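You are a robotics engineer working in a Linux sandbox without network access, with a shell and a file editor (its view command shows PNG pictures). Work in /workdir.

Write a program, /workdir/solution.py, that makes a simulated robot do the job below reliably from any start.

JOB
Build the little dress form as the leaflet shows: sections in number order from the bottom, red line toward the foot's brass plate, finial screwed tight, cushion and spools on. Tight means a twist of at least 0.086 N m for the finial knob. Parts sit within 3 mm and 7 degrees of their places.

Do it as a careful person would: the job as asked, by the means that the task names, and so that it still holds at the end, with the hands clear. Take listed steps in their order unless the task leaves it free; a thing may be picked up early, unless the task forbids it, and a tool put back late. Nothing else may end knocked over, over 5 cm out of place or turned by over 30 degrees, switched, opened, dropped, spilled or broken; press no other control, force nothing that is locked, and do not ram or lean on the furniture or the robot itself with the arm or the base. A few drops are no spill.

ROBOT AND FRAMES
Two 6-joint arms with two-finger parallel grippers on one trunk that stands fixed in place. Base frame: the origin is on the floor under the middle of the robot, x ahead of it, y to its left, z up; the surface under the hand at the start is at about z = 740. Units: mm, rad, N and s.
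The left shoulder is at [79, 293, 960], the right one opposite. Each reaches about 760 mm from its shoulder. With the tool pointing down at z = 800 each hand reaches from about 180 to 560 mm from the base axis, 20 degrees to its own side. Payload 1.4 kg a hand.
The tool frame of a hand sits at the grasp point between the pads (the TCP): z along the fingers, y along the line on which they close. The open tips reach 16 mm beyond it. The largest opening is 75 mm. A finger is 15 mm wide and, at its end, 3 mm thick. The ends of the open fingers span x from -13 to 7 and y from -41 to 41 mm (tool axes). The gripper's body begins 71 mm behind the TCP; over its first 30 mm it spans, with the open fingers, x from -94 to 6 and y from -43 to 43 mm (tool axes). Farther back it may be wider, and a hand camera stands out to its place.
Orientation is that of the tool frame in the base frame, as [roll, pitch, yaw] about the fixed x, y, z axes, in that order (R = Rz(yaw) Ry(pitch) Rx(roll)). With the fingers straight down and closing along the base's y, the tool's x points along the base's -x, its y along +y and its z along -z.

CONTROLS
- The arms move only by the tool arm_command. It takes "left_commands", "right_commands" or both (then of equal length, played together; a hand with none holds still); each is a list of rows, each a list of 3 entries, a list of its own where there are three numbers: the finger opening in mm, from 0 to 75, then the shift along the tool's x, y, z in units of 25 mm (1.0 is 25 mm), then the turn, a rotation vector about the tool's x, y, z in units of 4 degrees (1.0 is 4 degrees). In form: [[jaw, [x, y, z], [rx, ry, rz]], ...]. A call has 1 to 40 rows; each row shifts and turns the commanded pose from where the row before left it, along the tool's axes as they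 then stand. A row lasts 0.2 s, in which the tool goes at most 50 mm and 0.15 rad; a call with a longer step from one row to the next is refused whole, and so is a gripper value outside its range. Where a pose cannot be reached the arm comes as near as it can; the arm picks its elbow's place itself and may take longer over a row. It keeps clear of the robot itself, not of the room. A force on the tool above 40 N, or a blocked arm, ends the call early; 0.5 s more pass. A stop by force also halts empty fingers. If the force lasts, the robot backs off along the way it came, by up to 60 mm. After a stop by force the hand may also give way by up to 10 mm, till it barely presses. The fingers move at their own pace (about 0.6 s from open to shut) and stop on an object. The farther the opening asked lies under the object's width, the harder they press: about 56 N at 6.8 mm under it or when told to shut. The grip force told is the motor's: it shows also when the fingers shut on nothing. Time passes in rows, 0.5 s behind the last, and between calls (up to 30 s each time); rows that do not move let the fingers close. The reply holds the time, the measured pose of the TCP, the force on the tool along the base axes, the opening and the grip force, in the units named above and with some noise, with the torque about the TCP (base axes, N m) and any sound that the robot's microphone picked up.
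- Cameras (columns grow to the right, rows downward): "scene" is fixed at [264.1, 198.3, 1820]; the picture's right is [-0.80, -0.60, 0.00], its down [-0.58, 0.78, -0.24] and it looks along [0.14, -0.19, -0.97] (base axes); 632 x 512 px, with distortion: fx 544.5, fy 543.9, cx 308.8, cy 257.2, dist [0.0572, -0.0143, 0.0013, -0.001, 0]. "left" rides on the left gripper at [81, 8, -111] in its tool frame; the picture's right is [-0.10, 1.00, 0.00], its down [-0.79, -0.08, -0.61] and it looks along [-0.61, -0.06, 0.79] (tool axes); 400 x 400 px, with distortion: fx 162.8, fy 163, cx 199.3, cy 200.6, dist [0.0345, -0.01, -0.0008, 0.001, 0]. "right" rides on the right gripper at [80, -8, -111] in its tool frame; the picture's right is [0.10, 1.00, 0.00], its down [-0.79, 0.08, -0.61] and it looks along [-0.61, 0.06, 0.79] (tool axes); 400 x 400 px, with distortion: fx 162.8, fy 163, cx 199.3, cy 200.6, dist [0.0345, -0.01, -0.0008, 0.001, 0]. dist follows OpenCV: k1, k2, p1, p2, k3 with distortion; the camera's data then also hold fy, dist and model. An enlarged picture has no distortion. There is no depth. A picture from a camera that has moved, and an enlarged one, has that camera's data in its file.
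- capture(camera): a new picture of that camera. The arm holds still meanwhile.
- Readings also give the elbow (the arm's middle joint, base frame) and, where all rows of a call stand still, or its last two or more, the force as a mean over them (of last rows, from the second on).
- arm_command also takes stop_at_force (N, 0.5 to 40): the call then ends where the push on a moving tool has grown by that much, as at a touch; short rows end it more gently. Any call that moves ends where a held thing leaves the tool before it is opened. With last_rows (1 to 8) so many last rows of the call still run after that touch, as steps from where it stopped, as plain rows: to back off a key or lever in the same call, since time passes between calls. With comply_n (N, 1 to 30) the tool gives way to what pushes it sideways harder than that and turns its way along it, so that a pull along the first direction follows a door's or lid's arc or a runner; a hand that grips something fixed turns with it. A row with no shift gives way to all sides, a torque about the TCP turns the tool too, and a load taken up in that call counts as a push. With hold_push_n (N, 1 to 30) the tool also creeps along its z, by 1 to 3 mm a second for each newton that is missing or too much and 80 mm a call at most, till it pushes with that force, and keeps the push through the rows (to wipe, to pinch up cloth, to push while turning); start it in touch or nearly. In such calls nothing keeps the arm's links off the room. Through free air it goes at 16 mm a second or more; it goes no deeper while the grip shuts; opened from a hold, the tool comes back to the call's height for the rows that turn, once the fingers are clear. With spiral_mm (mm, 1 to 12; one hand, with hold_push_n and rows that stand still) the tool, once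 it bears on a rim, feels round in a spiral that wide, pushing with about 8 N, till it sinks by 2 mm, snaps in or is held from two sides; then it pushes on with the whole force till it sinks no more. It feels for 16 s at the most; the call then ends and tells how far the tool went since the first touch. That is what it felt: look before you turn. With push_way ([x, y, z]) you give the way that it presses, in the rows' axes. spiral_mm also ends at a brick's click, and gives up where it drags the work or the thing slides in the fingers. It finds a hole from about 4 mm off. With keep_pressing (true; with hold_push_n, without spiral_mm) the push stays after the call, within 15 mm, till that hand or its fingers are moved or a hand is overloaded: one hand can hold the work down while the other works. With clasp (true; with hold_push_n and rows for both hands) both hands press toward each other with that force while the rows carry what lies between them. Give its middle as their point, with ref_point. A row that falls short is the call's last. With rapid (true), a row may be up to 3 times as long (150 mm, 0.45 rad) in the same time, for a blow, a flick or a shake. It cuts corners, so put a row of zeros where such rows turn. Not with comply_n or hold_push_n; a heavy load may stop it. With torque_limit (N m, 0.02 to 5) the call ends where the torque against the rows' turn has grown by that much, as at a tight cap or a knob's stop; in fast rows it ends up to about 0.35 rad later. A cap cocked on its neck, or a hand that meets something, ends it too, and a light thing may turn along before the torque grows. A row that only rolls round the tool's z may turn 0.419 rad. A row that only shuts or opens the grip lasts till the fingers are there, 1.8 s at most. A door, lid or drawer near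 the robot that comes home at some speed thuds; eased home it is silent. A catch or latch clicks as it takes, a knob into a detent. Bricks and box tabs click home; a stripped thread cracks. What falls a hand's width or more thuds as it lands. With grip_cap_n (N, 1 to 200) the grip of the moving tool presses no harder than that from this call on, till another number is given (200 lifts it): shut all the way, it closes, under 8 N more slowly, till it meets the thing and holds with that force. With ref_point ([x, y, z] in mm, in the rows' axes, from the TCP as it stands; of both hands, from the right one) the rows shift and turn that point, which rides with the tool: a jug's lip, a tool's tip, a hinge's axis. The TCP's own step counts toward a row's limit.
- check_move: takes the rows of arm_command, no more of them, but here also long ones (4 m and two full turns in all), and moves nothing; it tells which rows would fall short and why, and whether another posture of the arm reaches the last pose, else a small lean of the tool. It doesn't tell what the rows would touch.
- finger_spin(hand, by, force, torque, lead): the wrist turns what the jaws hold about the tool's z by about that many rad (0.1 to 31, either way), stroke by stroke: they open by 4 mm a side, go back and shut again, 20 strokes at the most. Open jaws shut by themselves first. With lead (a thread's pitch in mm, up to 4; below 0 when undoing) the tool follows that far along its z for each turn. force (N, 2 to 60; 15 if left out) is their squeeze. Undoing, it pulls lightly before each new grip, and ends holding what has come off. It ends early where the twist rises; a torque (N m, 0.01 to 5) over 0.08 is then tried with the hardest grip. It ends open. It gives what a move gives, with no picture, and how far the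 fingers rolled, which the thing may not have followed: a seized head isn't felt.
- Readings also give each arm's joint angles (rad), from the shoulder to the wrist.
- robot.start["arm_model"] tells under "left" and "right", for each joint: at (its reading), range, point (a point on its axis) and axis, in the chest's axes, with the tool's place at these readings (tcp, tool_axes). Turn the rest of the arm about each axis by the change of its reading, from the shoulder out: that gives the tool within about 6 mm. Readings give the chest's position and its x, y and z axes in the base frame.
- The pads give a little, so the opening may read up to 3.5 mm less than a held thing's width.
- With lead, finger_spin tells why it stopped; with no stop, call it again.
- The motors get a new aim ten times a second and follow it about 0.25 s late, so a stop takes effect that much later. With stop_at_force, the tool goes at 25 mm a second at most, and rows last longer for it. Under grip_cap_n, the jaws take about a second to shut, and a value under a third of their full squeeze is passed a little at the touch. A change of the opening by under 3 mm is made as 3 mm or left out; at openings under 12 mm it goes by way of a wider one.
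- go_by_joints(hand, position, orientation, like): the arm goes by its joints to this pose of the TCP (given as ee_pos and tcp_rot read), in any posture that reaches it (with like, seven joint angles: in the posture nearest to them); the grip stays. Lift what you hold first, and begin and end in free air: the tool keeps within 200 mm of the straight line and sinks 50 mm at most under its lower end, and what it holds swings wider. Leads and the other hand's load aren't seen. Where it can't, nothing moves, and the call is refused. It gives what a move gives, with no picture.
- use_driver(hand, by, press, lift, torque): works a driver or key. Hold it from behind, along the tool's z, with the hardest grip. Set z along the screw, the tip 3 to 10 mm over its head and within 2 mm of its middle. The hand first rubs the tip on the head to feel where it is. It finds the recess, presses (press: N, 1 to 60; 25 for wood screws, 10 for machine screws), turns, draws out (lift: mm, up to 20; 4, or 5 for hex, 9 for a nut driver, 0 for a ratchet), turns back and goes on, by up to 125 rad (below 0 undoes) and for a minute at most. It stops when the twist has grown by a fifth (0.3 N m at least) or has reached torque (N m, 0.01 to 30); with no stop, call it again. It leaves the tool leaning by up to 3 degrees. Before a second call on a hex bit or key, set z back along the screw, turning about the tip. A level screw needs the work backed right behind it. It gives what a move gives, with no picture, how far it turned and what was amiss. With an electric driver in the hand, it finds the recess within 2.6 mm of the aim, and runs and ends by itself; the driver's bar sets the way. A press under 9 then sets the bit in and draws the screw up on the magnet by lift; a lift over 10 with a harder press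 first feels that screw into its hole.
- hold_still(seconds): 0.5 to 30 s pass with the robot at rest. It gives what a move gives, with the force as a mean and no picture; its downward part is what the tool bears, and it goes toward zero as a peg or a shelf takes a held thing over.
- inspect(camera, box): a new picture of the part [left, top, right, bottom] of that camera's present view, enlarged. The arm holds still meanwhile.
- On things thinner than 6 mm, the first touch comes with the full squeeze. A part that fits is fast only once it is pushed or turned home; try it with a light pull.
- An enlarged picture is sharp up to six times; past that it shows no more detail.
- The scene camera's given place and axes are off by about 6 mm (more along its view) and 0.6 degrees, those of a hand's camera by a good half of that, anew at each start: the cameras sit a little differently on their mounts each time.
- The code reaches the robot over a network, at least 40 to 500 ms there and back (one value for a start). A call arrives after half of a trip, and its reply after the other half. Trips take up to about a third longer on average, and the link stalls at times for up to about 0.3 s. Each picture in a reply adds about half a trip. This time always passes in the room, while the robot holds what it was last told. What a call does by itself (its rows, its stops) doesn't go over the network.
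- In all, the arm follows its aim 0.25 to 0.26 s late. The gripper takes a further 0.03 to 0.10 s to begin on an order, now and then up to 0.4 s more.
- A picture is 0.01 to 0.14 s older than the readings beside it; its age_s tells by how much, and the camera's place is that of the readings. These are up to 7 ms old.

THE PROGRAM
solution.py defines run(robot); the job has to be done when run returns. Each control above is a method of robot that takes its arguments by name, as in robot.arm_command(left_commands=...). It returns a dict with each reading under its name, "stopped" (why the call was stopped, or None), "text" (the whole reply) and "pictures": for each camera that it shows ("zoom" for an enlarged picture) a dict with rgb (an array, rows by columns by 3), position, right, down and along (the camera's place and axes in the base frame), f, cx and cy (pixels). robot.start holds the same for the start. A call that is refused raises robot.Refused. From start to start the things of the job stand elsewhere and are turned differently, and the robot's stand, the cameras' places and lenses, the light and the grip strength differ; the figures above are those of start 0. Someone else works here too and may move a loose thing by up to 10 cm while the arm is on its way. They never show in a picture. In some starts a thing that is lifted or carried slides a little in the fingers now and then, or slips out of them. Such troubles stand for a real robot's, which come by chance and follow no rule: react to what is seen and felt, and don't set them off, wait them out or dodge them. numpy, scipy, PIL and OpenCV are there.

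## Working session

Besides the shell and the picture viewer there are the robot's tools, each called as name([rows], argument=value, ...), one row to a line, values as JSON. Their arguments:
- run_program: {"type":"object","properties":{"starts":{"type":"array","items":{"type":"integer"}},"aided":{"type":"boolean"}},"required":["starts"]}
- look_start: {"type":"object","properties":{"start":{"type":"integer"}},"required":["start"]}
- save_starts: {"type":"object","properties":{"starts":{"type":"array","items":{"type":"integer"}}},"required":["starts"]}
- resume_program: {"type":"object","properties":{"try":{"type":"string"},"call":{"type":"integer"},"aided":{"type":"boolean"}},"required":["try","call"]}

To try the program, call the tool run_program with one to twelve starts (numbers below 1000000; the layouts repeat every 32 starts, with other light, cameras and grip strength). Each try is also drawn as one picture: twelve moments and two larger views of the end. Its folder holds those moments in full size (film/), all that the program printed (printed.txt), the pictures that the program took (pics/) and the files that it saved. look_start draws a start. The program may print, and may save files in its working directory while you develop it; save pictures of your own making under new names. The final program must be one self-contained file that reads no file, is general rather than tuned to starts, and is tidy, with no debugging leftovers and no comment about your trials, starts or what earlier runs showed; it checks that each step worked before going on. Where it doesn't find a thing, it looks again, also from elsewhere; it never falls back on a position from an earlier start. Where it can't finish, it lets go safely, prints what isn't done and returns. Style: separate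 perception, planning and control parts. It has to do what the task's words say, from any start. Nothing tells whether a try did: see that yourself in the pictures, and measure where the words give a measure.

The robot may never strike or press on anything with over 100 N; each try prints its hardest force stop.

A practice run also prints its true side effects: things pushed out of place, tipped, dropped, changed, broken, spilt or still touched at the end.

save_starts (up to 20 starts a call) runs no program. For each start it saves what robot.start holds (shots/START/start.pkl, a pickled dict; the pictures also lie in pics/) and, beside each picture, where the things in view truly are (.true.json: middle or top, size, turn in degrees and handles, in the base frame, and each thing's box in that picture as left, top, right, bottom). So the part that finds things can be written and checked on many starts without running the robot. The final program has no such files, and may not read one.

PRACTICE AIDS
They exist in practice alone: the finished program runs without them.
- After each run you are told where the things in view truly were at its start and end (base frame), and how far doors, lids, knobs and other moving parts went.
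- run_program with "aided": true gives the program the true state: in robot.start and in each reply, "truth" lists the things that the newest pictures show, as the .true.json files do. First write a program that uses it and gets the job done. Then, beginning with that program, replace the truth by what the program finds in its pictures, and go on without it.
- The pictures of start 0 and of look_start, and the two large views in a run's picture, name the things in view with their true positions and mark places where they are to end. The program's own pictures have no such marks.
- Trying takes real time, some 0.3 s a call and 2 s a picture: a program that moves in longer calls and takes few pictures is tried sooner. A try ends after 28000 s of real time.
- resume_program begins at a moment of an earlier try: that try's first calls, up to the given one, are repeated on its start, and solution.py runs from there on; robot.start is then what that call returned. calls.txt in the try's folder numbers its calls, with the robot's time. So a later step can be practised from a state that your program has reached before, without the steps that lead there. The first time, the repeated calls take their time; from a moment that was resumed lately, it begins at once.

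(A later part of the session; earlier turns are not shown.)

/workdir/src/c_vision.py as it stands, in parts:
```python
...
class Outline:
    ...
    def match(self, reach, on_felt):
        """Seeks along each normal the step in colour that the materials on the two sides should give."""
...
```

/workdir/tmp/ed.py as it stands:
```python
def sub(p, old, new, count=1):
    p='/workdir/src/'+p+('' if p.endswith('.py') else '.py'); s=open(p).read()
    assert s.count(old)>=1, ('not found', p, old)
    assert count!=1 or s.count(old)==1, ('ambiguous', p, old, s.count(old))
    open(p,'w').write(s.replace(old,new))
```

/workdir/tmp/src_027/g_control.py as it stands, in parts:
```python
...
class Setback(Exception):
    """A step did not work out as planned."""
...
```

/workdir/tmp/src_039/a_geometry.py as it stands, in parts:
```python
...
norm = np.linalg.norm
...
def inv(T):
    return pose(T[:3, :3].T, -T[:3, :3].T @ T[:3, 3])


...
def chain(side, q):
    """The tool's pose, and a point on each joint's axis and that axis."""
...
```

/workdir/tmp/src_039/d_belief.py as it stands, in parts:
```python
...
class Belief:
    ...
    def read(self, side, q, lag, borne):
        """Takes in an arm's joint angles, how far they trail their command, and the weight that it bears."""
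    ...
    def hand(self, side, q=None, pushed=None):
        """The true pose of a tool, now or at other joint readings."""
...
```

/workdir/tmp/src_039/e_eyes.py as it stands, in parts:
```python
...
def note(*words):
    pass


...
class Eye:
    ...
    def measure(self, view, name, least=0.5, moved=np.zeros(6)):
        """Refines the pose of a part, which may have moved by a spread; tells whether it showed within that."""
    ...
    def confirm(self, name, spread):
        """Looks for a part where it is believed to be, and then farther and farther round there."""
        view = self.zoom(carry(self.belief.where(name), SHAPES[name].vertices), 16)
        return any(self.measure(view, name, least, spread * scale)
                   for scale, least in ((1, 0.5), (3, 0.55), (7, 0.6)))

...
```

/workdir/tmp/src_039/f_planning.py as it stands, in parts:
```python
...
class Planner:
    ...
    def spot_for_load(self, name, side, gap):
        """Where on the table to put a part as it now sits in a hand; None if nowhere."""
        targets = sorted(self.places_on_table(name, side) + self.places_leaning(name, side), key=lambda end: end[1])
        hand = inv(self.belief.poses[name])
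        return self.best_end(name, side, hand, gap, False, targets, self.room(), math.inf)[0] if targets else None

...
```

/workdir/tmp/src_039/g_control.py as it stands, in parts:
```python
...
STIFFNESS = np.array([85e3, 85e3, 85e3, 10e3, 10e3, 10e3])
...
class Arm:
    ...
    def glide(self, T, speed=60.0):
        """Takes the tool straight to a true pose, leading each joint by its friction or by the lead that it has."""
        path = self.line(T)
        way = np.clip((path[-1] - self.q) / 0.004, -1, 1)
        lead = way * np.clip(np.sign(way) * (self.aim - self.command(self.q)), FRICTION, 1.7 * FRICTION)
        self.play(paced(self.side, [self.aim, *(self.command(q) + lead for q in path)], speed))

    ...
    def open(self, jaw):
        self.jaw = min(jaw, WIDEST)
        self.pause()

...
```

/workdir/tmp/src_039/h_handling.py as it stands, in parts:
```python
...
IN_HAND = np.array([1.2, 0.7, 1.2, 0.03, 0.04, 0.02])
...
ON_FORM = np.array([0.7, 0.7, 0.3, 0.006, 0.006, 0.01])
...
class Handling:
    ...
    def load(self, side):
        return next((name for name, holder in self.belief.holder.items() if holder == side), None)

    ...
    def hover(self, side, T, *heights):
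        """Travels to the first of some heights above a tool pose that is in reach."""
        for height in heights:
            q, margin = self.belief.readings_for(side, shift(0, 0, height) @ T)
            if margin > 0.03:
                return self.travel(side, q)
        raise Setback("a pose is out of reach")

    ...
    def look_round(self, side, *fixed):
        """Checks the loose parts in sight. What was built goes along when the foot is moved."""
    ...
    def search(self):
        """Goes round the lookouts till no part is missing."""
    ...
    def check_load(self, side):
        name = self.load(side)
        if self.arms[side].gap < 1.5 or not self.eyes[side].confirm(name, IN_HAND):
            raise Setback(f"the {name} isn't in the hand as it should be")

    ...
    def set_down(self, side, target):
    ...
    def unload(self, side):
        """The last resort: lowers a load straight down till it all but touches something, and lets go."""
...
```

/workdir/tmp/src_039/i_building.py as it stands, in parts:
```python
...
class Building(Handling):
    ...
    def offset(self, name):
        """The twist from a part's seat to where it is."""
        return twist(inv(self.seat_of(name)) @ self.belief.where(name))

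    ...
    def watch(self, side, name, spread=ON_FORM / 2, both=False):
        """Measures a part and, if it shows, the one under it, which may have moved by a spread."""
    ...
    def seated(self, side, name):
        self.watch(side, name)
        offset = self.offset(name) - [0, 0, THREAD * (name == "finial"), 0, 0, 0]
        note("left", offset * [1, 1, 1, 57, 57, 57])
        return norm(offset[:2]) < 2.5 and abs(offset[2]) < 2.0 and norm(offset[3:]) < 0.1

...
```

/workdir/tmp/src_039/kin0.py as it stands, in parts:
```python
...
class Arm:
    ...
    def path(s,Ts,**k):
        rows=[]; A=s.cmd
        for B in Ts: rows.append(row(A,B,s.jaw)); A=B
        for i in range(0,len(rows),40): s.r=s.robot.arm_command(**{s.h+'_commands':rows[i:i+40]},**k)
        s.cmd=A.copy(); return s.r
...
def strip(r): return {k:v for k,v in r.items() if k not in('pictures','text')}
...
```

```bash
cd /workdir && cat tmp/t2.py; python3 tmp/t2.py 039/143 right 188 195 | cut -c1-220; cat src/z_dev.py | head -130
```

```text
import sys,pickle; sys.path.insert(0,'/workdir/src')
from z_dev import *
np.set_printoptions(precision=3,suppress=True,linewidth=200)
run,side,a,b=sys.argv[1],sys.argv[2],int(sys.argv[3]),int(sys.argv[4])
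L=pickle.load(open('/workdir/runs/%s/log.pkl'%run.replace('/','_start'),'rb'))
for i in range(a,b):
    n,k,rr=L[i]
    if side+'_joint angles' in rr:
        q=np.delete(rr[side+'_joint angles'],2)-np.array([0,0,1,1,1,0])*math.pi/2
        if side=='left': q=q*[-1,1,1,1,-1,-1]
        extra=''
        if n=='go_by_joints':
            T=pose(Rotation.from_euler('xyz',k['orientation']).as_matrix(),k['position']); extra='aim %s'%joints(side,T)[0]
        if n=='arm_command': extra='rows %d'%len(k.get(side+'_commands',[]))
        print(i,n[:6],'t%.2f'%rr['time'],q,np.round(rr[side+'_ee_pos'],1),extra,rr['stopped'] or '')
    for c,p in (rr.get('pictures') or {}).items():
        T=pose(np.array([p['right'],p['down'],p['along']]).T,p['position'])@inv(MOUNT[side])
        print(i,n[:6],'t%.2f'%rr.get('time',0),joints(side,T)[0],T[:3,3].round(1),'age',p.get('age_s'))
188 arm_co t252.60 [ 0.635  1.03  -0.47  -0.993  0.338  0.784] [525.1  10.5 784.3] rows 2 
189 arm_co t253.70 [ 0.627  1.03  -0.464 -0.986  0.331  0.773] [524.6   4.8 782.7] rows 2 
190 arm_co t255.10 [ 0.627  1.03  -0.464 -0.992  0.326  0.775] [524.9   6.4 782.5] rows 3 
191 arm_co t256.60 [ 0.63   1.026 -0.463 -0.992  0.33   0.777] [524.3   7.6 784. ] rows 4 
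192 arm_co t258.10 [ 0.628  1.026 -0.473 -0.983  0.331  0.777] [525.6   7.6 786.1] rows 4 
193 arm_co t260.60 [ 0.63   1.03  -0.494 -0.908  0.309  0.775] [513.8   4.5 785.8] rows 7 stopped in row 7 (right hand): the arm was blocked; the commanded pose is now the measured one
194 arm_co t261.80 [ 0.63   1.03  -0.494 -0.908  0.31   0.775] [513.8   4.4 785.8] rows 3 
from j_job import *
import os, pickle, time, traceback, glob, re
np.set_printoptions(precision=1, suppress=True, linewidth=200)
class Dev:
    """recording wrapper (development only)"""
    def __init__(s, robot):
        s.robot = robot; s.start = robot.start; s.Refused = robot.Refused; s.log = []; s.n = 0; s.pic = 0; s.truth = {}; s.t = 0
        s.keep(robot.start, 'start', {})
        s.resumed = robot.start.get('time', 1) > 0.5
        if s.resumed: s.start = pickle.load(open('/workdir/shots/0/start.pkl', 'rb'))
    def keep(s, r, name, k):
        if 'time' in r: s.t = r['time']
        if r.get('truth'):
            sp = 0
            for t in r['truth']:
                key = t['name']
                if 'spool' in key: key += str(sp); sp += 1
                s.truth[key] = t
            s.last_truth = r['truth']
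        r = dict(r)
        if r.get('pictures'): r['pictures'] = {c: {**p, 'rgb': None} for c, p in r['pictures'].items()}
        s.log.append((name, k, r))
    def __getattr__(s, name):
        if name.startswith('__'): raise AttributeError(name)
        def call(**k):
            r = getattr(s.robot, name)(**k); s.n += 1
            if r.get('pictures'): s.pic += 1
            s.keep(r, name, k)
            if r.get('stopped'): note('STOPPED', name, r['stopped'])
            if 'sound' in r.get('text', '').lower() or 'heard' in r.get('text', '').lower(): note('TEXT', r['text'][:900])
            return r
        return call
DEV = {}
def _fmt(w):
    if isinstance(w, Sighting): return 'q=%.2f n=%.0f px=%.2f' % (w.quality, w.support, w.pixel)
    if isinstance(w, float): return '%.2f' % w
    if isinstance(w, list) and w and isinstance(w[0], tuple) and len(w[0]) == 4: return ' | '.join('%s %.2f r%.2f' % (f[1], f[0], f[3]) for f in w[:4])
    return str(w)
def _note(*words):
    r = DEV['robot']
    extra = ''
    if str(words[0]) in ('measure', 'fingers'): extra = ' chi=%.0f' % getattr(DEV['job'].belief, 'surprise', -1)
    print('[c%d p%d t%.0f]' % (r.n, r.pic, r.t), *[_fmt(w) for w in words], extra, file=DEV['out'], flush=True)
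    sg = [w for w in words if isinstance(w, Sighting)] + [w[0][2] for w in words if isinstance(w, list) and w and isinstance(w[0], tuple) and len(w[0]) == 4]
    if sg and hasattr(sg[0], 'outline'):
        o = sg[0].outline; e = o.errors(sg[0].pose)[0]
        DEV.setdefault('marks', []).append((r.pic, words[0], str(words[1])[:12], o.view.project(carry(sg[0].pose, o.points)).astype(np.float16), e.astype(np.float16), o.strength.astype(np.float16)))
def _install():
    import sys
    for m in list(sys.modules.values()):
        if getattr(m, '__file__', '') and '/workdir/src/' in (m.__file__ or '') and hasattr(m, 'note'): m.note = _note
    globals()['note'] = _note
TRUE = {'iron foot': 'foot', 'pin cushion ring': 'cushion', 'turned pole': 'pole', 'hem board': 'hem board', 'hem section': 'section 1', 'hip section': 'section 2', 'seat section': 'section 3', 'belly section': 'section 4', 'waist section': 'section 5', 'rib section': 'section 6', 'bust section': 'section 7', 'shoulder section': 'shoulder', 'neck piece': 'neck', 'finial knob': 'finial'}
def compare(job, truth):
    sp = ['blue spool', 'yellow spool']; rows = []
    for t in truth:
        n = TRUE.get(t['name']) or (sp.pop(0) if 'spool' in t['name'] else None)
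        if n is None: continue
        if n not in job.belief.poses: note('MISSING', n, t['centre']); continue
        V = SHAPES[n].vertices; T = job.belief.where(n); c = carry(T, (V.min(0) + V.max(0)) / 2)
        dy = 0 if n in ROUND else np.degrees(wrap(heading(T) - np.radians(t['yaw'])))
        if n == 'pole': dy = (dy + 45) % 90 - 45
        rows.append((n, c, c - t['centre'], dy))
    if len(rows) > 3:
        A = np.vstack([[[1, 0, -c[1]], [0, 1, c[0]]] for n, c, d, y in rows]); b = np.concatenate([d[:2] for n, c, d, y in rows]); w = np.ones(len(b))
        for _ in range(10): x = np.linalg.lstsq(A * w[:, None], b * w, rcond=None)[0]; w = 1 / np.sqrt(1 + (b - A @ x) ** 2)
        res = (b - A @ x).reshape(-1, 2)
        note('COMPARE gauge', x * [1, 1, 1e3], 'worst %.1f mm' % abs(res).max(), 'yaw %.1f' % max(abs(r[3]) for r in rows), [(r[0], e.round(1).tolist(), round(r[3], 1)) for r, e in zip(rows, res) if abs(e).max() > 1.5 or abs(r[3]) > 3].__repr__())
def run(robot):
    r = Dev(robot); DEV.update(robot=r, out=open(os.environ.get('DEVLOG', 'log.txt'), 'w')); _install(); t0 = time.process_time()
    try:
        job = DEV['job'] = Job(r)
        dev_main(job, r)
    except Exception:
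        print(traceback.format_exc().strip().splitlines()[-1]); note('CRASH', traceback.format_exc())
    finally:
        note('cpu', time.process_time() - t0)
        if not os.environ.get('DEVLOG'): pickle.dump(r.log, open('log.pkl', 'wb'))
        pickle.dump(DEV.get('marks', []), open(os.environ.get('DEVLOG', 'log.txt')[:-4] + '_marks.pkl', 'wb'))
def attach(job, r):
    for o in [job, *job.arms.values(), *job.eyes.values()]: o.robot = r
def save(job, r, tag, index):
    attach(job, None); recs = {s: e.records for s, e in job.eyes.items()}
    for e in job.eyes.values(): e.records = []
    try:
        state = dict(index=index, belief=job.belief.__dict__, arms={s: a.__dict__.copy() for s, a in job.arms.items()}, eyes={s: dict(felts=e.felts, wide=View(e.wide.image[:1, :1], e.wide.focal, e.wide.centre, e.wide.lens).__dict__) for s, e in job.eyes.items()},
                     planner={k: v for k, v in job.planner.__dict__.items() if k != 'belief'}, job={k: v for k, v in job.__dict__.items() if k not in ('belief', 'arms', 'eyes', 'planner', 'robot', 'moves')})
        state['moves'] = {n: [(m.name, m.side, tuple(m.grasp), m.target) for m in v] for n, v in job.moves.items()}
        for a in state['arms'].values(): a.pop('belief'); a.pop('robot')
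        pickle.dump(state, open('ck_%04d_%s.pkl' % (r.n, tag.replace(' ', '')), 'wb'))
    finally:
        attach(job, r)
        for s, e in job.eyes.items(): e.records = recs[s]
def restore(job, f):
    st = pickle.load(open(f, 'rb')); job.belief.__dict__.update(st['belief']); job.__dict__.update(st['job'])
    for s in SIDES: job.arms[s].__dict__.update(st['arms'][s]); job.eyes[s].__dict__.update(st['eyes'][s]); w = st['eyes'][s]['wide']; job.eyes[s].wide = View(np.zeros((400, 400, 3), np.float32), w['focal'], w['centre'], w['lens'])
    for n, v in st.get('moves', {}).items(): job.moves[n] = [Move(a, 'lift', b, Grasp(*g), t, 0) for a, b, g, t in v]
    job.planner = Planner.__new__(Planner); job.planner.__dict__.update(st['planner']); job.planner.belief = job.belief
    return st['index']
def tell(r):
    d = {t['name'][:6]: t for t in getattr(r, 'last_truth', [])}
    s = 'TRUTH ' + ' '.join('%s' % int(d[n]['yaw']) if n in d else '.' for n in ['iron f','turned','hem bo','hem se','hip se','seat s','belly ','waist ','rib se','bust s','should','neck p','finial'])
    if 'finial' in d and 'should' in d: s += ' rel %d ' % ((d['finial']['yaw'] - d['should']['yaw'] + 180) % 360 - 180)
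    return s + [[int(v) for v in d[n]['centre']] for n in ('iron f', 'should', 'finial') if n in d].__repr__()
def run_all(job, r):
    def checkpointed():
        step = Job.next_step(job)
        if step and (step[0].__name__ != 'make_handy' or not job.handy):
            del job.next_step, job.form_twist
            save(job, r, step[0].__name__ + '_' + step[1], 0)
            job.next_step, job.form_twist = checkpointed, twisted
        return step
    def twisted(side):
        t = Job.form_twist(job, side)
        if r.truth: note(tell(r))
        return t
    if r.resumed:
        f = open('/workdir/tmp/resume_%s.txt' % re.search(r'start(\d+)', os.getcwd()).group(1)).read().strip(); restore(job, f); r.n = int(f.split('ck_')[1][:4]); note('RESUMED', f); job.tries.clear()
    else:
        job.survey()
        if r.truth: compare(job, list(r.truth.values()))
    job.next_step, job.form_twist = checkpointed, twisted
    job.work(); job.attempt(job.park); job.report(); note('END', job.built[-1:], job.tight, job.straight)
```

```bash
cd /workdir && cat > tmp/t52.py <<'EOF'
import sys,pickle,glob,re; sys.path.insert(0,'/workdir/src')
from z_dev import *
np.set_printoptions(precision=2,suppress=True,linewidth=200)
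for d in sorted(glob.glob('/workdir/runs/02[79]_*')+glob.glob('/workdir/runs/03[79]_*')):
    try: lines=open(d+'/log.txt').read().splitlines(); L=pickle.load(open(d+'/log.pkl','rb'))
    except Exception: continue
    side=None; way=None
    if any('RESUMED' in l for l in lines[:3]): continue
    for i,l in enumerate(lines):
        if 'gripped foot' in l:
            c=int(re.match(r'\[c(\d+)',l).group(1)); n,k,rr=L[c]
            side='left' if 'left_commands' in k else 'right'
            q=np.delete(rr[side+'_joint angles'],2)-np.array([0,0,1,1,1,0])*math.pi/2
            if side=='left': q=q*[-1,1,1,1,-1,-1]
            T,points,axes=chain(side,q); levers=np.cross(axes,T[:3,3]-points); give=11.5*levers[:,2]/STIFFNESS
            nxt=[x for x in lines[i+1:i+4] if 'hoist' in x or 'slid' in x or 'STOPPED' in x]
            print(d[-12:],side,q,'lag %.0f'%norm(give@levers),(give@levers).round(0),nxt[0][16:70] if nxt else '')
EOF
python3 tmp/t52.py | cut -c1-200
```

```text
/027_start32 left [-0.47  1.03 -0.45 -0.94 -0.18 -0.48] lag 63 [ 36. -16.  50.] hoist 11.50 [-1.  -1.6  3.9] [ -2.4   0.7 -10.5] 
/027_start33 right [ 0.27  1.12 -0.59 -0.97  0.05  0.18] lag 73 [43. 12. 58.] hoist 11.50 [4.1 0.2 7.5] [ -2.4  -1.6 -10.8] 
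/027_start34 left [-0.53  0.93 -0.24 -1.03 -0.16 -0.5 ] lag 58 [ 33. -19.  44.] hoist 11.50 [1.3 0.1 3.8] [ -0.4   0.5 -11.7] 
/027_start34 right [ 0.71  0.77  0.02 -1.1  -0.25 -0.8 ] lag 52 [26. 25. 38.] hoist 11.50 [-1.7 -0.7  1.6] [ -1.3  -1.8 -11. ] 
/027_start35 right [ 0.35  0.88 -0.16 -0.77 -0.34 -1.21] lag 38 [19. 10. 31.] hoist 11.50 [5.6 1.2 2.8] [ -3.1  -1.  -11. ] 
/027_start36 right [ 0.47  1.03 -0.47 -0.71 -0.34 -1.13] lag 50 [24. 16. 41.] hoist 11.50 [-0.4 -1.  -0.2] [  1.5   1.  -11.5] 
/027_start37 right [ 0.4   0.86 -0.14 -1.01  0.1   0.41] lag 49 [29. 13. 37.] hoist 11.50 [-1.7  0.   3.1] [ -0.1  -0.8 -11.3] 
/027_start39 right [ 0.2   1.16 -0.65 -1.09  0.17  0.25] lag 89 [52.  8. 72.] slid [-6.5 -0.9 -0.9] [ 4.8  0.7 -6.2] 
/027_start39 right [ 0.19  1.11 -0.59 -1.01  0.14  0.25] lag 78 [46.  7. 62.] hoist 11.50 [ 2.4 -0.   8. ] [  0.6  -0.2 -11.6] 
/027_start40 right [ 0.34  0.85 -0.1  -1.03  0.24  0.77] lag 52 [33. 10. 39.] hoist 11.50 [ 3.1 -0.5  1.9] [  0.6   0.3 -11.3] 
/027_start44 left [-0.56  1.1  -0.57 -0.79 -0.22 -0.64] lag 56 [ 29. -16.  46.] hoist 11.50 [ 3.5 -0.1  6. ] [  3.   -3.  -11.7] 
/027_start45 left [-0.45  0.99 -0.36 -0.91 -0.24 -0.56] lag 54 [ 31. -12.  42.] hoist 11.50 [ 3.8 -2.   2.9] [  0.5   0.  -11.8] 
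/027_start46 right [ 0.41  1.11 -0.58 -0.9   0.16  0.28] lag 64 [37. 13. 51.] hoist 11.50 [5.6 2.4 9.1] [ -0.3  -0.7 -11.1] 
/027_start47 right [ 0.61  1.11 -0.65 -0.82  0.26  0.78] lag 68 [34. 21. 55.] hoist 11.50 [-3.2 -3.8  1. ] [  2.1   1.5 -10.6] 
/029_start35 right [ 0.43  0.77  0.06 -1.13  0.16  0.39] lag 47 [31. 12. 34.] hoist 11.50 [4.2 2.1 2.8] [  0.5   1.4 -11.4] 
/029_start44 left [-0.56  1.09 -0.56 -0.8  -0.22 -0.64] lag 56 [ 29. -16.  46.] hoist 11.50 [ 2.3 -2.3  5.1] [ -1.8   1.1 -11.9] 
/029_start45 left [-0.45  0.98 -0.36 -0.91 -0.23 -0.56] lag 55 [ 32. -12.  43.] hoist 11.50 [3.8 0.1 4.1] [  4.1  -2.  -12.5] 
/029_start46 right [ 0.41  1.11 -0.58 -0.9   0.16  0.28] lag 64 [37. 13. 51.] hoist 11.50 [5.7 3.5 5.5] [ -1.4  -0.8 -11.3] 
/029_start65 right [ 0.26  1.13 -0.61 -0.96  0.04  0.17] lag 72 [42. 12. 57.] hoist 11.50 [ 1.9 -0.   6.2] [ -3.   -0.1 -11.9] 
/029_start66 left [-0.53  0.92 -0.24 -1.03 -0.16 -0.5 ] lag 59 [ 33. -19.  44.] hoist 11.50 [1.4 0.9 4.7] [ -0.1  -0.5 -10.9] 
/029_start69 right [ 0.42  0.77  0.05 -1.22  0.15  0.41] lag 58 [38. 15. 41.] hoist 11.50 [-2.  -0.3  1.9] [  2.8   1.  -11.3] 
/029_start70 left [-0.5   0.91 -0.23 -0.93  0.3   0.83] lag 52 [ 27. -19.  40.] hoist 11.50 [ 1.3 -1.2  3.4] [  1.4  -1.1 -11.6] 
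/029_start73 right [ 0.67  1.13 -0.63 -0.94  0.22  0.6 ] lag 76 [37. 27. 61.] hoist 11.50 [-1.8  1.3  5.5] [  0.8   2.3 -11.9] 
/029_start74 right [ 0.28  0.72  0.14 -0.95 -0.12 -1.17] lag 35 [23.  3. 27.] hoist 11.50 [-3.4 -1.9  1.4] [  0.2   0.2 -11.4] 
/029_start75 right [ 0.47  1.03 -0.47 -0.98  0.18  0.42] lag 69 [39. 17. 54.] hoist 11.50 [-1.1 -1.1  6.8] [ -2.8  -1.7 -11.7] 
/029_start79 right [ 0.63  1.03 -0.46 -0.99  0.34  0.78] lag 74 [39. 23. 58.] hoist 11.50 [-2.5 -1.2  5.6] [ -1.1  -0.3 -12.6] 
/029_start79 right [ 0.64  1.05 -0.49 -0.98  0.34  0.78] lag 74 [39. 23. 59.] hoist 11.50 [-4.5 -1.4  3.2] [ -0.6  -0.2 -10.9] 
039_start128 left [-0.47  1.03 -0.46 -0.93 -0.18 -0.49] lag 63 [ 35. -16.  49.] hoist 11.50 [ 1.5 -1.8  5.5] [  1.1  -1.4 -12.6] 
039_start129 right [ 0.26  1.12 -0.58 -0.98  0.05  0.17] lag 73 [43. 12. 58.] hoist 11.50 [3.6 1.2 9.8] [  0.7   0.  -11.1] 
039_start131 right [ 0.43  0.77  0.06 -1.14  0.16  0.39] lag 47 [31. 12. 34.] hoist 11.50 [2.5 1.7 1.9] [  0.3  -0.5 -11.3] 
039_start132 right [ 0.54  0.95 -0.28 -0.96  0.19  0.44] lag 54 [30. 15. 42.] hoist 11.50 [2.6 0.7 3.2] [  0.2   0.1 -12.2] 
039_start134 left [-0.5   0.92 -0.24 -0.92  0.29  0.83] lag 51 [ 27. -18.  40.] hoist 11.50 [ 1.5 -2.4  3.1] [ -0.6   0.2 -12.3] 
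039_start135 right [ 0.2   1.16 -0.64 -1.11  0.17  0.25] lag 90 [53.  8. 73.]  slid [-5.6  7.5  0.8] [ 4.5 -1.1 -5.8] 
039_start135 right [ 0.25  1.06 -0.48 -1.05  0.17  0.34] lag 75 [45.  9. 59.]  hoist 11.50 [ 0.2 -0.9  6.7] [  0.2  -0.4 -11.9] 
039_start137 right [ 0.67  1.13 -0.64 -0.94  0.23  0.6 ] lag 77 [37. 27. 61.] hoist 11.50 [-0.5 -1.4  4.9] [  2.9   3.  -11. ] 
039_start138 right [ 0.34  0.74  0.09 -1.08 -0.37 -1.03] lag 49 [31. 16. 35.] hoist 11.50 [-3.1 -0.6  2.1] [  1.8   0.7 -11.2] 
039_start139 right [ 0.47  1.03 -0.47 -0.97  0.18  0.42] lag 69 [38. 17. 54.] hoist 11.50 [-2.8 -1.3  1.6] [  5.3   3.1 -11.1] 
039_start141 left [-0.45  0.99 -0.37 -0.9  -0.24 -0.56] lag 54 [ 31. -12.  43.] hoist 11.50 [ 1.9 -0.6  3. ] [  0.   -0.1 -10.9] 
039_start143 right [ 0.63  1.03 -0.46 -0.99  0.33  0.78] lag 74 [39. 23. 58.] STOPPED arm_command stopped in row 7 (right hand): the
039_start143 right [ 0.64  1.06 -0.52 -0.96  0.34  0.78] lag 74 [38. 23. 59.] STOPPED arm_command stopped in row 7 (right hand): the
039_start143 right [ 0.64  1.08 -0.56 -0.94  0.33  0.78] lag 74 [38. 23. 59.]  hoist 11.50 [-1.7 -1.8  4.7] [ -0.5  -0.1 -12.6] 
039_start143 left [-0.54  1.07 -0.54 -0.79  0.29  0.83] lag 57 [ 27. -20.  46.]  hoist 11.50 [0.3 1.4 1.5] [  0.5  -0.4 -11.4] 
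```

```bash
cd /workdir && cat src/e_eyes.py
```

```text
from d_belief import *

# ======================================================================================================
# Perception: looking through a wrist camera
# ======================================================================================================

CELL = 2.5
MAP_X, MAP_Y = np.arange(100, 950, CELL), np.arange(-800, 800, CELL)
MAP_POINTS = np.stack(np.meshgrid(MAP_X, MAP_Y, [TABLE], indexing="ij"), -1)[:, :, 0]

# How unsure the first guess at a part is that may lie in any attitude.
TUMBLED = np.array([10.0, 10.0, 10.0, 0.2, 0.2, 0.2])


def note(*words):
    pass


def cells_of(points):
    """The map's rows and columns under points."""
    cells = np.round((points[..., :2] - [MAP_X[0], MAP_Y[0]]) / CELL).astype(int)
    return tuple(np.moveaxis(np.clip(cells, 0, [len(MAP_X) - 1, len(MAP_Y) - 1]), -1, 0))


def around(spot, reach):
    return spot + np.pad(disc(reach, 4), ((0, 0), (0, 1)))


def relief(belief):
    """A map of how high the table and the known parts on it are, without the upper form."""
    heights = np.full(MAP_POINTS.shape[:2], TABLE)
    for name in set(belief.poses) - set(belief.holder):
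        points = carry(belief.where(name), SHAPES[name].skin)
        points = points[points[:, 2] < TABLE + 60]
        np.maximum.at(heights, cells_of(points), points[:, 2])
    return ndimage.grey_closing(heights, 5)


def hovering(shape, poses, ground):
    """How far a shape, at one or many poses, is above a relief."""
    points = shape.patches @ np.swapaxes(poses[..., :3, :3], -1, -2) + poses[..., None, :3, 3]
    return (points[..., 2] - ground[cells_of(points)]).min(-1)


class Eye:
    """Takes the pictures of one wrist camera and turns them into beliefs."""

    def __init__(self, robot, belief, arm):
        self.robot, self.belief, self.arm, self.side = robot, belief, arm, arm.side
        self.wide = View.of(robot.start["pictures"][self.side])
        self.felts, self.tried, self.records = [], [], []

    def develop(self, picture):
        self.arm.read_camera(pose(np.array([picture["right"], picture["down"], picture["along"]]).T,
                                  picture["position"]))
        return View.of(picture)

    def glance(self):
        self.arm.steady()
        self.wide = self.develop(self.robot.capture(camera=self.side)["pictures"][self.side])
        return self.wide

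    def pixels(self, points):
        """Where points of the room show in the whole picture."""
        return self.wide.project(carry(inv(self.belief.camera(self.side)), points))

    def zoom(self, points, border):
        """An enlarged picture of the points with a border (mm) round them."""
        self.arm.steady()
        pixels = np.clip(self.pixels(points), 0, 400)
        distance = norm(np.mean(points, 0) - self.belief.camera(self.side)[:3, 3])
        middle = (pixels.min(0) + pixels.max(0)) / 2
        half = np.clip(np.ptp(pixels, axis=0).max() / 2 + border * self.wide.focal[0] / distance, 34, 199)
        u, v = np.clip(middle, half, 400 - half)
        box = [int(u - half), int(v - half), int(u + half), int(v + half)]
        return self.develop(self.robot.inspect(camera=self.side, box=box)["pictures"]["zoom"])

    def hand_solids(self, gap=None):
        T = inv(self.belief.mount(self.side))
        return [(shape, T) for shape in PALM + finger_shapes(round(self.arm.gap if gap is None else gap))]

    def part_solids(self, *left_out):
        T = inv(self.belief.camera(self.side))
        return [(SHAPES[name], T @ self.belief.where(name)) for name in self.belief.poses if name not in left_out]

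    @property
    def felt(self):
        return np.median(self.felts, 0)

    def learn_felt(self, view):
        """The felt's colour is the commonest one in the middle of the table."""
        points = MAP_POINTS[(abs(MAP_POINTS[..., 0] - 430) < 180) & (abs(MAP_POINTS[..., 1]) < 480)][::7]
        pixels = self.pixels(points)
        u, v = pixels[view.holds(pixels) & (pixels[:, 1] < 175)].astype(int).T
        if len(u) > 300:
            self.felts.append(np.median(colour_features(view.image[v, u]), 0))

    def check_fingers(self):
        """Finds the open fingers in the picture, which tells how the camera sits on the hand."""
        view = self.zoom(carry(self.belief.hand(self.side), OPEN_FINGERS.vertices[OPEN_FINGERS.vertices[:, 2] > -25]), 3)
        seen, slopes = self.belief.expect(self.side, None)
        doubt, palm = self.belief.doubt(slopes), [(shape, seen) for shape in PALM]
        slack = float(np.clip(3 * math.sqrt(doubt[0, 0]), 2, 7))
        sighting = Sighting(view, OPEN_FINGERS, seen, doubt, palm, False, slack)
        ok = sighting.quality > 0.45 and self.belief.absorb(self.side, None, sighting)
        note("fingers", self.side, sighting, ok)
        return ok

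    def before_felt(self, name):
        """Whether the camera has the felt close behind a part."""
        middle = carry(self.belief.where(name), SHAPES[name].middle)
        ray = middle - self.belief.camera(self.side)[:3, 3]
        return (middle[2] - TABLE) * norm(ray) < -130 * ray[2] and not self.belief.on_foot(name)

    def measure(self, view, name, least=0.5, moved=np.zeros(6)):
        """Refines the pose of a part, which may have moved by a spread; tells whether it showed within that."""
        before = self.belief.covariance.copy()
        self.belief.loosen(name, moved)
        shape, (seen, slopes) = SHAPES[name], self.belief.expect(self.side, name)
        on_felt = self.before_felt(name)
        least *= 0.7 if name == "foot" or lean(self.belief.where(name)) > 1 else 1.0
        doubt, starts = self.belief.doubt(slopes), [seen]
        turn = (name not in ROUND) * math.sqrt(doubt[5, 5])
        spread = math.sqrt(np.trace(doubt[:3, :3]) + (np.trace(doubt[3:5, 3:5]) + turn ** 2) * shape.radius ** 2)
        if spread > (4 if on_felt else 8):
            starts.append(Colouring(view, self.felt, self.hand_solids()).climb(shape, seen, 2 * doubt)[0])
        if turn > 0.05 and not on_felt:
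            starts += [seen @ pose(rz(sign * 1.5 * turn)) for sign in (1, -1)]
        others, slack = self.hand_solids() + self.part_solids(name), min(1.5 + 1.5 * spread, 6)
        sighting = max((Sighting(view, shape, seen, doubt, others, on_felt, slack, start) for start in starts),
                       key=lambda sighting: sighting.quality)
        ok = sighting.quality > least and sighting.support > 10 and self.belief.absorb(self.side, name, sighting)
        note("measure", name, sighting, ok, spread)
        if not ok:
            self.belief.covariance = before
        return ok

    def in_sight(self, name):
        """The share of a part that the whole picture shows past the hand."""
        points = carry(self.belief.expect(self.side, name)[0], SHAPES[name].patches[::4])
        shown = self.wide.holds(self.wide.project(points), 3) & (points[:, 2] > 30)
        rays = points / np.maximum(points[:, 2:], 1)
        return np.mean(shown & (cast(rays, self.hand_solids())[0] > points[:, 2]))

    def table_masks(self, view, camera, height, hand, parts, fringe=0):
        """Which map cells, lifted to a height, show in a picture, which show felt, and which a known part.

        Things count as wider by a fringe of pixels.
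        """
        points = carry(inv(camera), MAP_POINTS + UP * height)
        pixels = view.project(points)
        bare = felt_share(colour_features(cv2.GaussianBlur(view.image, (0, 0), 0.7)) - self.felt)
        layers = [view.silhouette(hand, 4 + fringe), ndimage.minimum_filter(bare, 2 * fringe + 1),
                  view.silhouette(parts, 2 + fringe)]
        layers = sample(np.dstack(layers).astype(np.float32), pixels)
        steep = camera[2, 3] - TABLE > 0.45 * norm(points, axis=2)
        shown = view.holds(pixels, 2) & (points[..., 2] > 30) & (layers[..., 0] < 0.5) & steep
        return shown, shown & (layers[..., 1] > 0.5), shown & (layers[..., 2] > 0.5)

    def strangers(self, view):
        """Places and half widths of things on the felt that no known part explains, nearest first."""
        camera = self.belief.camera(self.side)
        shown, bare, known = self.table_masks(view, camera, 10, self.hand_solids(), self.part_solids())
        depth = cv2.distanceTransform((shown & ~bare & ~known).astype(np.uint8), cv2.DIST_L2, 5) * CELL
        depth = cv2.GaussianBlur(depth, (0, 0), 1.5)

        def share(mask, reach):
            return cv2.blur(mask.astype(np.float32), (int(2 * reach / CELL),) * 2)

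        peaks = (depth == ndimage.maximum_filter(depth, 15)) & (depth > 6.5) & (depth < 80)
        peaks &= (share(shown, 30) > 0.97) & (share(bare | known, 110) > 0.35 * share(shown, 110))
        peaks &= (abs(MAP_POINTS[..., 0] - 510) < 320) & (abs(MAP_POINTS[..., 1]) < 660)
        found = zip(MAP_POINTS[peaks] + UP * 10, depth[peaks])
        return sorted(found, key=lambda item: norm(item[0] - camera[:3, 3]))

    def candidates(self, colouring, spot):
        """For each kind of part, the best rated place in which it stands over a spot, with its turns there."""
        camera, rated = self.belief.camera(self.side), []
        for name, shape in SHAPES.items():
            ray = spot - camera[:3, 3]
            base = spot + ray / ray[2] * (TABLE + shape.centre[2] - spot[2])
            plain = name in ROUND or name == "pole"
            yaws = [0.0] if plain else np.arange(6) * math.pi / 6
            steps = np.linspace(-0.28, 0.28, 9) * shape.size
            poses = np.array([standing(base[0], base[1], yaw) for yaw in yaws]).repeat(81, 0)
            poses[:, :2, 3] += np.tile(list(itertools.product(steps, steps)), (len(yaws), 1))
            poses = inv(camera) @ poses
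            start = poses[colouring.rate(shape, poses).argmax()]
            doubt = np.diag([0.04 * shape.size] * 2 + [0, 0, 0, 0.2 * (not plain)]) ** 2
            seen, rating = colouring.climb(shape, start, doubt, 60, 3)
            turns = [0, 0.52, 1.05] if name == "pole" else [0] if plain else [0, math.pi]
            rated.append((rating, name, [camera @ seen @ pose(rz(turn)) for turn in turns]))
        return sorted(rated, key=lambda item: -item[0])

    def tumbles(self, colouring, name, spot, reach):
        """For each way in which a dropped part may lie or lean, its best rated pose on whatever is round a spot."""
        shape, random, camera = SHAPES[name], np.random.default_rng(0), self.belief.camera(self.side)
        ground, count, rated = relief(self.belief), int(300 + 100 * (reach / shape.size) ** 2), []
        for rest, yaw in itertools.product([np.eye(3)] + FALLS[name], np.arange(6) * math.tau / 6):
            leans = random.normal(size=(count, 3)) * random.choice([0.02, 0.3], (count, 1)) * [1, 1, 0]
            yaws = np.outer(yaw + random.uniform(-0.55, 0.55, count), UP)
            poses = np.tile(np.eye(4), (count, 1, 1))
            poses[:, :3, :3] = (Rotation.from_rotvec(leans) * Rotation.from_rotvec(yaws)).as_matrix() @ rest
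            poses[:, :3, 3] = spot + random.normal(size=(count, 3)) * reach / 2 - poses[:, :3, :3] @ shape.centre
            poses[:, 2, 3] -= hovering(shape, poses, ground)
            poses = inv(camera) @ poses
            start = poses[colouring.rate(shape, poses).argmax()]
            lever = adjoint(shift(*shape.centre)) * ([0.05 * shape.size] * 3 + [0.2] * 3)
            seen, rating = colouring.climb(shape, start, lever @ lever.T, 120, 5)
            rated.append((rating, name, [camera @ seen]))
        return sorted(rated, key=lambda item: -item[0])

    def fits(self, view, rated, spread):
        """For the well rated poses of parts: how well the edges fit, the name and the sighting; the best first."""
        others, fits = self.hand_solids() + self.part_solids(), [(0.0, None, None)]
        for rating, name, poses in rated:
            if rating <= max(0.55 * rated[0][0], 0):
                break
            for T in poses:
                trial = copy.deepcopy(self.belief)
                trial.put(name, T, spread)
                seen, slopes = trial.expect(self.side, name)
                on_felt = carry(T, SHAPES[name].middle)[2] < TABLE + 60
                sighting = Sighting(view, SHAPES[name], seen, trial.doubt(slopes), others, on_felt, 5.0)
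                fits.append((sighting.quality + 0.2 * sighting.marked, name, sighting))
        note("identify", [(*fit, 0) for fit in sorted(fits[1:], key=lambda fit: -fit[0])])
        return sorted(fits, key=lambda fit: -fit[0])

    def identify(self, spot, half_width, wanted):
        """Looks closely at a spot, and takes a wanted part that is there into the belief; tells whether it did."""
        reach = 105 if half_width > 36 else 66 if half_width > 16 or self.belief.lost else 55
        view = self.zoom(around(spot, reach), 0)
        colouring = Colouring(view, self.felt, self.hand_solids() + self.part_solids())
        note("spot", spot, half_width)
        fit, name, sighting = self.fits(view, self.candidates(colouring, spot)[:5], on_table(20, 0.3))[0]
        if name not in wanted or sighting.quality < (0.5 if name in ("cushion", "foot") else 0.6):
            fit = 0.0
        if fit < 0.85 and any(self.hunt(view, lost, spot, reach / 2, fit + 0.05) for lost in wanted & self.belief.lost):
            return True
        return fit > 0 and self.adopt(name, sighting)

    def hunt(self, view, name, spot, reach, least=0.0):
        """Seeks a lost part in any attitude round a spot; tells whether it is now in the belief."""
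        colouring = Colouring(view, self.felt, self.hand_solids(), self.part_solids())
        for fit, _, sighting in self.fits(view, self.tumbles(colouring, name, spot, reach)[:10], TUMBLED):
            if fit <= max(least, 0.55):
                break
            suited = np.divide(*colouring.cover(SHAPES[name], sighting.pose[None]))[0]
            afloat = hovering(SHAPES[name], self.belief.camera(self.side) @ sighting.pose, relief(self.belief))
            note("hunt", name, fit, sighting, float(suited), float(afloat))
            if fit + suited > 1.22 and abs(afloat) < 15:
                return self.adopt(name, sighting, lean_allowed=True)
        return False

    def adopt(self, name, sighting, lean_allowed=False):
        """Takes a newly seen part into the belief: on the table, unless it is clearly above that."""
        camera, shape = self.belief.camera(self.side), SHAPES[name]
        T = camera @ sighting.pose
        level = lean(T) < 0.1 or not lean_allowed
        rest = shape.resting(rz(heading(T)) if level else T[:3, :3])
        ray = T[:3, 3] - camera[:3, 3]
        rest[:3, 3] = camera[:3, 3] + ray * (TABLE + rest[2, 3] - camera[2, 3]) / ray[2]
        if lean_allowed and T[2, 3] > rest[2, 3] + 8:
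            self.belief.put(name, T, TUMBLED)
        else:
            self.belief.put(name, rest, on_table(30, 0.3) + FALLEN * (not level))
        if not self.belief.absorb(self.side, name, sighting):
            self.belief.forget(name)
        return name in self.belief.poses

    def confirm(self, name, spread):
        """Looks for a part where it is believed to be, and then farther and farther round there."""
        view = self.zoom(carry(self.belief.where(name), SHAPES[name].vertices), 16)
        return any(self.measure(view, name, least, spread * scale)
                   for scale, least in ((1, 0.5), (3, 0.55), (7, 0.6)))

    def vacated(self, view, name):
        """The share of a part's believed place that shows bare felt."""
        points = carry(self.belief.expect(self.side, name)[0], SHAPES[name].patches)
        colours = sample(view.image, view.project(points)[None])
        return felt_share(colour_features(colours) - self.felt).mean()

    def sweep(self, fixed=()):
        """Takes a whole picture, checks the parts in it that aren't fixed, and names the things that are new."""
        view = self.glance()
        self.learn_felt(view)
        self.records.append((view, self.arm.q, self.belief.pushed[self.side], self.arm.gap))
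        for name in sorted(self.belief.poses, key=lambda name: -SHAPES[name].size):
            if name in fixed or name in self.belief.holder or self.in_sight(name) < (0.6 if name == "foot" else 0.9):
                continue
            if not self.measure(view, name) and self.vacated(view, name) > 0.25:
                if not self.confirm(name, on_table(2.5, 0.07)):
                    note("GONE", name)
                    self.belief.forget(name)
        seen_here = []
        while wanted := set(SHAPES) - set(self.belief.poses) - set(fixed):
            spots = [(spot, width) for spot, width in self.strangers(view)
                     if all(norm(spot - other) > 25 for other in seen_here)
                     and sum(norm(spot - other) < 30 for other in self.tried) < 2]
            if not spots:
                break
            seen_here.append(spots[0][0])
            if not self.identify(*spots[0], wanted):
                self.tried.append(spots[0][0])
        if "foot" in self.belief.poses and self.in_sight("foot") > 0.7:
            spot = self.belief.where("foot")[:3, 3] + UP * 20
            for name in self.belief.lost - set(fixed):
                self.hunt(self.zoom(around(spot, 115), 0), name, spot, 85)


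def chart_table(eyes, belief):
    """From the whole pictures so far: the mask of the table top, and points on all things that aren't parts."""
    levels = [4, 14, 26, 42, 62, 90, 130, 180, 250]
    clear = np.zeros((len(levels), *MAP_POINTS.shape[:2]), bool)
    foreign = np.zeros(MAP_POINTS.shape[:2], bool)
    watched = foreign.copy()
    for eye in eyes:
        for view, q, pushed, gap in eye.records:
            camera, hand = belief.hand(eye.side, q, pushed) @ belief.mount(eye.side), eye.hand_solids(gap)
            parts = [(SHAPES[name], inv(camera) @ T) for name, T in belief.poses.items()]
            for level, height in enumerate(levels[:-1]):
                shown, bare, known = eye.table_masks(view, camera, height, hand, parts, 3)
                clear[level] |= bare
                if level == 0:
                    foreign |= shown & ~bare & ~known
                    watched |= shown
    clear[-1] = True
    labels = ndimage.label(ndimage.binary_opening(clear[0], iterations=2))[0]
    felt = labels == np.bincount(labels[labels > 0]).argmax()
    top = cv2.fillConvexPoly(np.zeros(felt.shape, np.uint8), cv2.convexHull(cv2.findNonZero(felt.astype(np.uint8))), 1) > 0
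    taken = np.zeros(felt.shape, np.uint8)
    for name, T in belief.poses.items():
        cells = np.column_stack(cells_of(carry(T, SHAPES[name].vertices))[::-1])
        cv2.fillConvexPoly(taken, cv2.convexHull(cells.astype(np.int32)), 1)
    blocked = (foreign | ~watched) & ~clear[0] & ~ndimage.binary_dilation(taken, iterations=6)
    blocked = ndimage.binary_opening(blocked & (ndimage.binary_erosion(top, iterations=4) | (MAP_POINTS[..., 0] > 480)))
    heights = np.array(levels)[clear.argmax(0)] * blocked
    points = []
    for height in range(4, 250, 8):
        solid = heights > height
        rim = solid & ~(ndimage.binary_erosion(solid, border_value=1) & (heights > height + 8))
        points.append(MAP_POINTS[rim][::2 if height < 60 else 5] + UP * height)
    return top & ~blocked, np.vstack(points)
```

```bash
cd /workdir && awk '/===== add cushion/{f=1} f{print; n++} n>75{exit}' runs/039_start135/log.txt | grep -v "measure \(section\|hem\|pole\|neck\|shoulder\|finial\|yellow\|blue\)" | cut -c1-170 | head -60
```

```text
[c403 p162 t798] ===== add cushion 
[c403 p162 t798] plan cushion fit left 3.56 0.48 0.01 
[c408 p163 t815] measure cushion q=0.83 n=262 px=0.22 True 2.55  chi=1
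[c410 p164 t821] settle [-1.4 -1.2 -1.3] 
[c412 p165 t823] measure cushion q=0.79 n=243 px=0.23 True 1.41  chi=2
[c412 p165 t823] at [ 3.  -0.7  1.2] 
[c413 p165 t825] again glide [1.8 0.3 0.9] 
[c414 p165 t828] gripped cushion gap 57.20 width 57.80 force [0.3 0.5 0.8] moved [ 1.2 -0.3  0.7] 
[c416 p166 t830] measure cushion q=0.67 n=201 px=0.23 True 3.31  chi=2
[c416 p166 t830] lifted cushion gap 57.20 force [-0.6  1.1 -1.1] moved [ 1.4 -2.4  0.3  1.5  0.6 -0. ] 
[c419 p167 t838] measure cushion q=0.67 n=199 px=0.23 True 2.38  chi=2
[c420 p168 t838] measure cushion q=0.70 n=169 px=0.30 True 0.88  chi=0
[c420 p168 t838] measure foot q=0.70 n=142 px=0.34 True 3.56  chi=2
[c422 p169 t844] measure cushion q=0.69 n=185 px=0.27 True 0.88  chi=0
[c422 p169 t844] measure foot q=0.62 n=78 px=0.29 True 1.29  chi=2
[c422 p169 t844] align [-0.7  1.5 26.7  0.  -0.   0. ] 
[c424 p170 t849] measure cushion q=0.72 n=192 px=0.27 True 0.86  chi=0
[c424 p170 t849] measure foot q=0.55 n=69 px=0.29 True 1.00  chi=3
[c424 p170 t849] align [-0.5 -0.8 25.7 -0.2  0.3 -0. ] 
[c425 p170 t856] down 17.50 [-3.9  3.1 12.3] force [ 1.3 -0.2 -0.5] 
[c426 p170 t862] down -0.50 [-1.3  1.2  4.7] force [-1.2  1.5  6.1] 
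[c427 p170 t868] down -0.50 [-2.3 -1.2  0.3] force [0.  0.6 3.6] 
[c429 p171 t869] measure cushion q=0.39 n=102 px=0.27 False 0.86  chi=3
[c429 p171 t869] measure cushion q=0.39 n=92 px=0.27 False 2.37  chi=3
[c429 p171 t869] measure cushion q=0.54 n=111 px=0.27 True 7.02  chi=3
[c429 p171 t869] measure foot q=0.37 n=45 px=0.27 True 1.18  chi=5
[c429 p171 t869] seated [-1.1 -1.7 -1.7  7.7  2.4 -0.2] 
[c432 p172 t874] measure cushion q=0.42 n=119 px=0.27 True 2.41  chi=7
[c432 p172 t874] measure foot q=0.38 n=61 px=0.27 True 1.18  chi=4
[c432 p172 t874] left [-1.5 -0.3 -1.   1.7 -0.3 -0. ] 
[c432 p172 t874] ===== add yellow spool 
[c432 p172 t874] plan yellow spool fit right 1.87 0.38 0.00 
[c439 p174 t895] settle [-0.4 -0.9 -0.6] 
[c441 p175 t897] at [ 0.3 -0.3 -1.5] 
[c442 p175 t900] gripped yellow spool gap 27.80 width 28.57 force [0.3 0.  1.5] moved [ 1.  -0.4 -0.1] 
[c444 p176 t902] lifted yellow spool gap 27.80 force [-0.1  1.2 -1.4] moved [ 0.7 -0.5 -0.  -0.  -0.1 -0. ] 
[c448 p178 t910] measure foot q=0.69 n=71 px=0.30 True 3.54  chi=1
[c450 p179 t917] measure foot q=0.61 n=54 px=0.26 True 1.24  chi=1
[c450 p179 t917] align [ 0.5  1.4 41.2  0.2  0.   0. ] 
[c452 p180 t922] measure foot q=0.61 n=55 px=0.25 True 1.08  chi=25
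[c452 p180 t922] align [ 0.9  0.  38.3  0.1  0.2 -0. ] 
[c453 p180 t928] down 31.90 [-0.5  2.  23.5] force [ 0.6  0.9 -1.2] 
[c454 p180 t936] down -0.50 [-0.8  0.4  0.3] force [-1.3 -0.6  2.6] 
[c456 p181 t938] measure foot q=0.78 n=30 px=0.17 True 1.27  chi=5
[c456 p181 t938] seated [-1.2 -0.3  0.   0.2 -0.   0. ] 
[c459 p182 t942] measure foot q=0.91 n=36 px=0.18 True 1.20  chi=1
[c459 p182 t942] left [-1.1 -0.5 -0.1 -0.1 -0.3 -0. ] 
[c459 p182 t942] ===== add pole 
[c459 p182 t942] plan pole fit left 2.18 0.38 0.00 
[c466 p184 t961] settle [ 2.5  1.  -0.3] 
[c467 p184 t966] settle [-2.3 -1.4 -0.8] 
[c469 p185 t967] at [-1.1  0.7 -0.8] 
[c470 p185 t970] gripped pole gap 10.90 width 11.40 force [ 0.  -0.4  0.5] moved [-1.4  1.6 -0.7] 
```

```bash
cd /workdir && cat > tmp/t53.py <<'EOF'
import glob,re,numpy as np,collections
for tag in ('seated','left'):
    rows=[]
    for d in sorted(glob.glob('/workdir/runs/029_*')+glob.glob('/workdir/runs/039_*')):
        step=None
        for l in open(d+'/log.txt'):
            if '=====' in l: step=l.split('=====')[1].strip()
            m=re.search(r'\] %s \[(.*?)\]'%tag,l)
            if m:
                v=np.array(m.group(1).split(),float); rows.append((np.hypot(v[3],v[4]),d[-12:],step,v))
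    rows.sort(key=lambda r:-r[0])
    print(tag,len(rows))
    for r in rows[:10]: print('  %.1f'%r[0],*r[1:])
EOF
python3 tmp/t53.py
```

```text
seated 328
  8.1 039_start135 add cushion [-1.1 -1.7 -1.7  7.7  2.4 -0.2]
  7.5 039_start135 add pole [-0.6 -0.4 15.6 -0.2  7.5 -1.3]
  1.8 /029_start46 add cushion [-0.7 -0.1  0.1 -0.6  1.7 -0. ]
  1.5 039_start131 add cushion [-0.3 -0.2  0.3 -0.8  1.3  0. ]
  1.5 /029_start45 add shoulder [ 0.3 -1.6  1.8 -1.4  0.4 -0.5]
  1.4 /029_start69 add section 5 [ 0.5 -0.5  2.  -1.3 -0.6 -0.2]
  1.4 039_start143 add section 5 [-0.  -0.4  0.1 -0.8 -1.1 -0.2]
  1.3 039_start139 add shoulder [-0.3 -0.6  1.  -1.1  0.7  0.1]
  1.3 /029_start70 add section 5 [-1.9 -0.2 -0.3 -0.4 -1.2  0.1]
  1.2 039_start132 add section 5 [-2.7 -0.3 -0.1 -0.7 -1.   0.1]
left 318
  1.7 039_start135 add cushion [-1.5 -0.3 -1.   1.7 -0.3 -0. ]
  1.2 /029_start69 add hem board [ 1.6  0.5 -0.2 -0.5  1.1  0.2]
  1.1 /029_start44 add section 1 [-0.1 -0.2  0.5 -0.9  0.7  0. ]
  0.9 /029_start46 add pole [ 0.4 -0.2 -0.   0.3 -0.9  0.1]
  0.9 039_start138 add section 1 [-0.1 -0.   0.6 -0.5  0.7 -0.2]
  0.9 039_start139 add section 1 [ 0.3 -0.3 -0.3 -0.3 -0.8  0.2]
  0.8 039_start137 add section 1 [ 0.2 -0.  -0.5  0.2 -0.8  0.1]
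  0.8 039_start139 add pole [ 0.4 -0.2 -0.1  0.2 -0.8 -0. ]
  0.8 /029_start74 add pole [ 0.5  0.1 -0.2  0.1 -0.8  0. ]
  0.8 /029_start74 add finial [-0.7 -0.1  0.3 -0.8 -0.1  0. ]
```

```bash
cd /workdir/tmp && cat > e54.py <<'EOF'
from ed import sub
sub('i_building','''    def watch(self, side, name, spread=ON_FORM / 2, both=False):''','''    def watch(self, side, name, spread=ON_FORM / 2, both=False, least=0.4):''')
sub('i_building','''        if not any(eye.measure(view, name, 0.4, IN_HAND * scale) for scale in (0.33, 1, 3, 7)):
            raise Setback(f"the {name} doesn't show where it should")''','''        if not any(eye.measure(view, name, least, IN_HAND * scale) for scale in (0.33, 1, 3, 7)):
            raise Setback(f"the {name} doesn't show where it should")''')
sub('i_building','''            if self.offset(name)[2] < max(entry - 4, floor + 0.8):
                break''','''            if self.offset(name)[2] < max(entry - 4, floor + 0.8) and norm(self.offset(name)[3:5]) < 0.07:
                break''')
sub('i_building','''    def seated(self, side, name):
        self.watch(side, name)
''','''    def seated(self, side, name):
        """Whether a part that has been let go plainly shows on its seat."""
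        self.watch(side, name, least=0.55)
''')
sub('h_handling','''        if name and arm.gap < 1.5:
            note("DROPPED", name)''','''        if name and (arm.gap < 1.5 or arm.jaw > 0):
            note("DROPPED", name)''')
sub('h_handling','''        self.eyes[side].confirm(name, IN_HAND * 2)
        target = self.planner.spot_for_load(name, side, arm.gap)
        if target is None:
            return self.unload(side)
        self.set_down(side, target)''','''        in_sight = self.eyes[side].confirm(name, IN_HAND * 2)
        target = self.planner.spot_for_load(name, side, arm.gap)
        if target is None:
            return self.unload(side)
        self.set_down(side, target, in_sight)''')
sub('h_handling','''    def set_down(self, side, target):
        arm, belief, name = self.arms[side], self.belief, self.load(side)
        self.hover(side, target @ inv(belief.poses[name]), 25, 15)
        self.look_round(side)
        self.check_load(side)
''','''    def set_down(self, side, target, by_sight=True):
        arm, belief, name = self.arms[side], self.belief, self.load(side)
        self.hover(side, target @ inv(belief.poses[name]), 25, 15)
        self.look_round(side)
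        if by_sight:
            self.check_load(side)
''')
sub('g_control','''        for share in (0.35, 0.7):
            self.weight = share * weight
            self.glide(self.belief.hand(self.side))
        self.weight = weight
        for _ in range(4):
            self.glide(T)
''','''        for share in (0.35, 0.7, 1.0):
            self.weight = share * weight
            self.glide(self.belief.hand(self.side))
        for _ in range(4):
            self.glide(T, 25)
''')
EOF
python3 e54.py && cd .. && grep -n "def play" -A14 src/g_control.py | tail -4; grep -n "out of reach" runs/039_start135/log.txt | cut -c1-260 | head
```

```text
98-
99-    def follow(self, postures, speed=200.0):
100-        """Goes through postures and comes to rest in the last."""
101-        self.bias = BIAS
626:[c498 p195 t1057] SETBACK a pose is out of reach 
```

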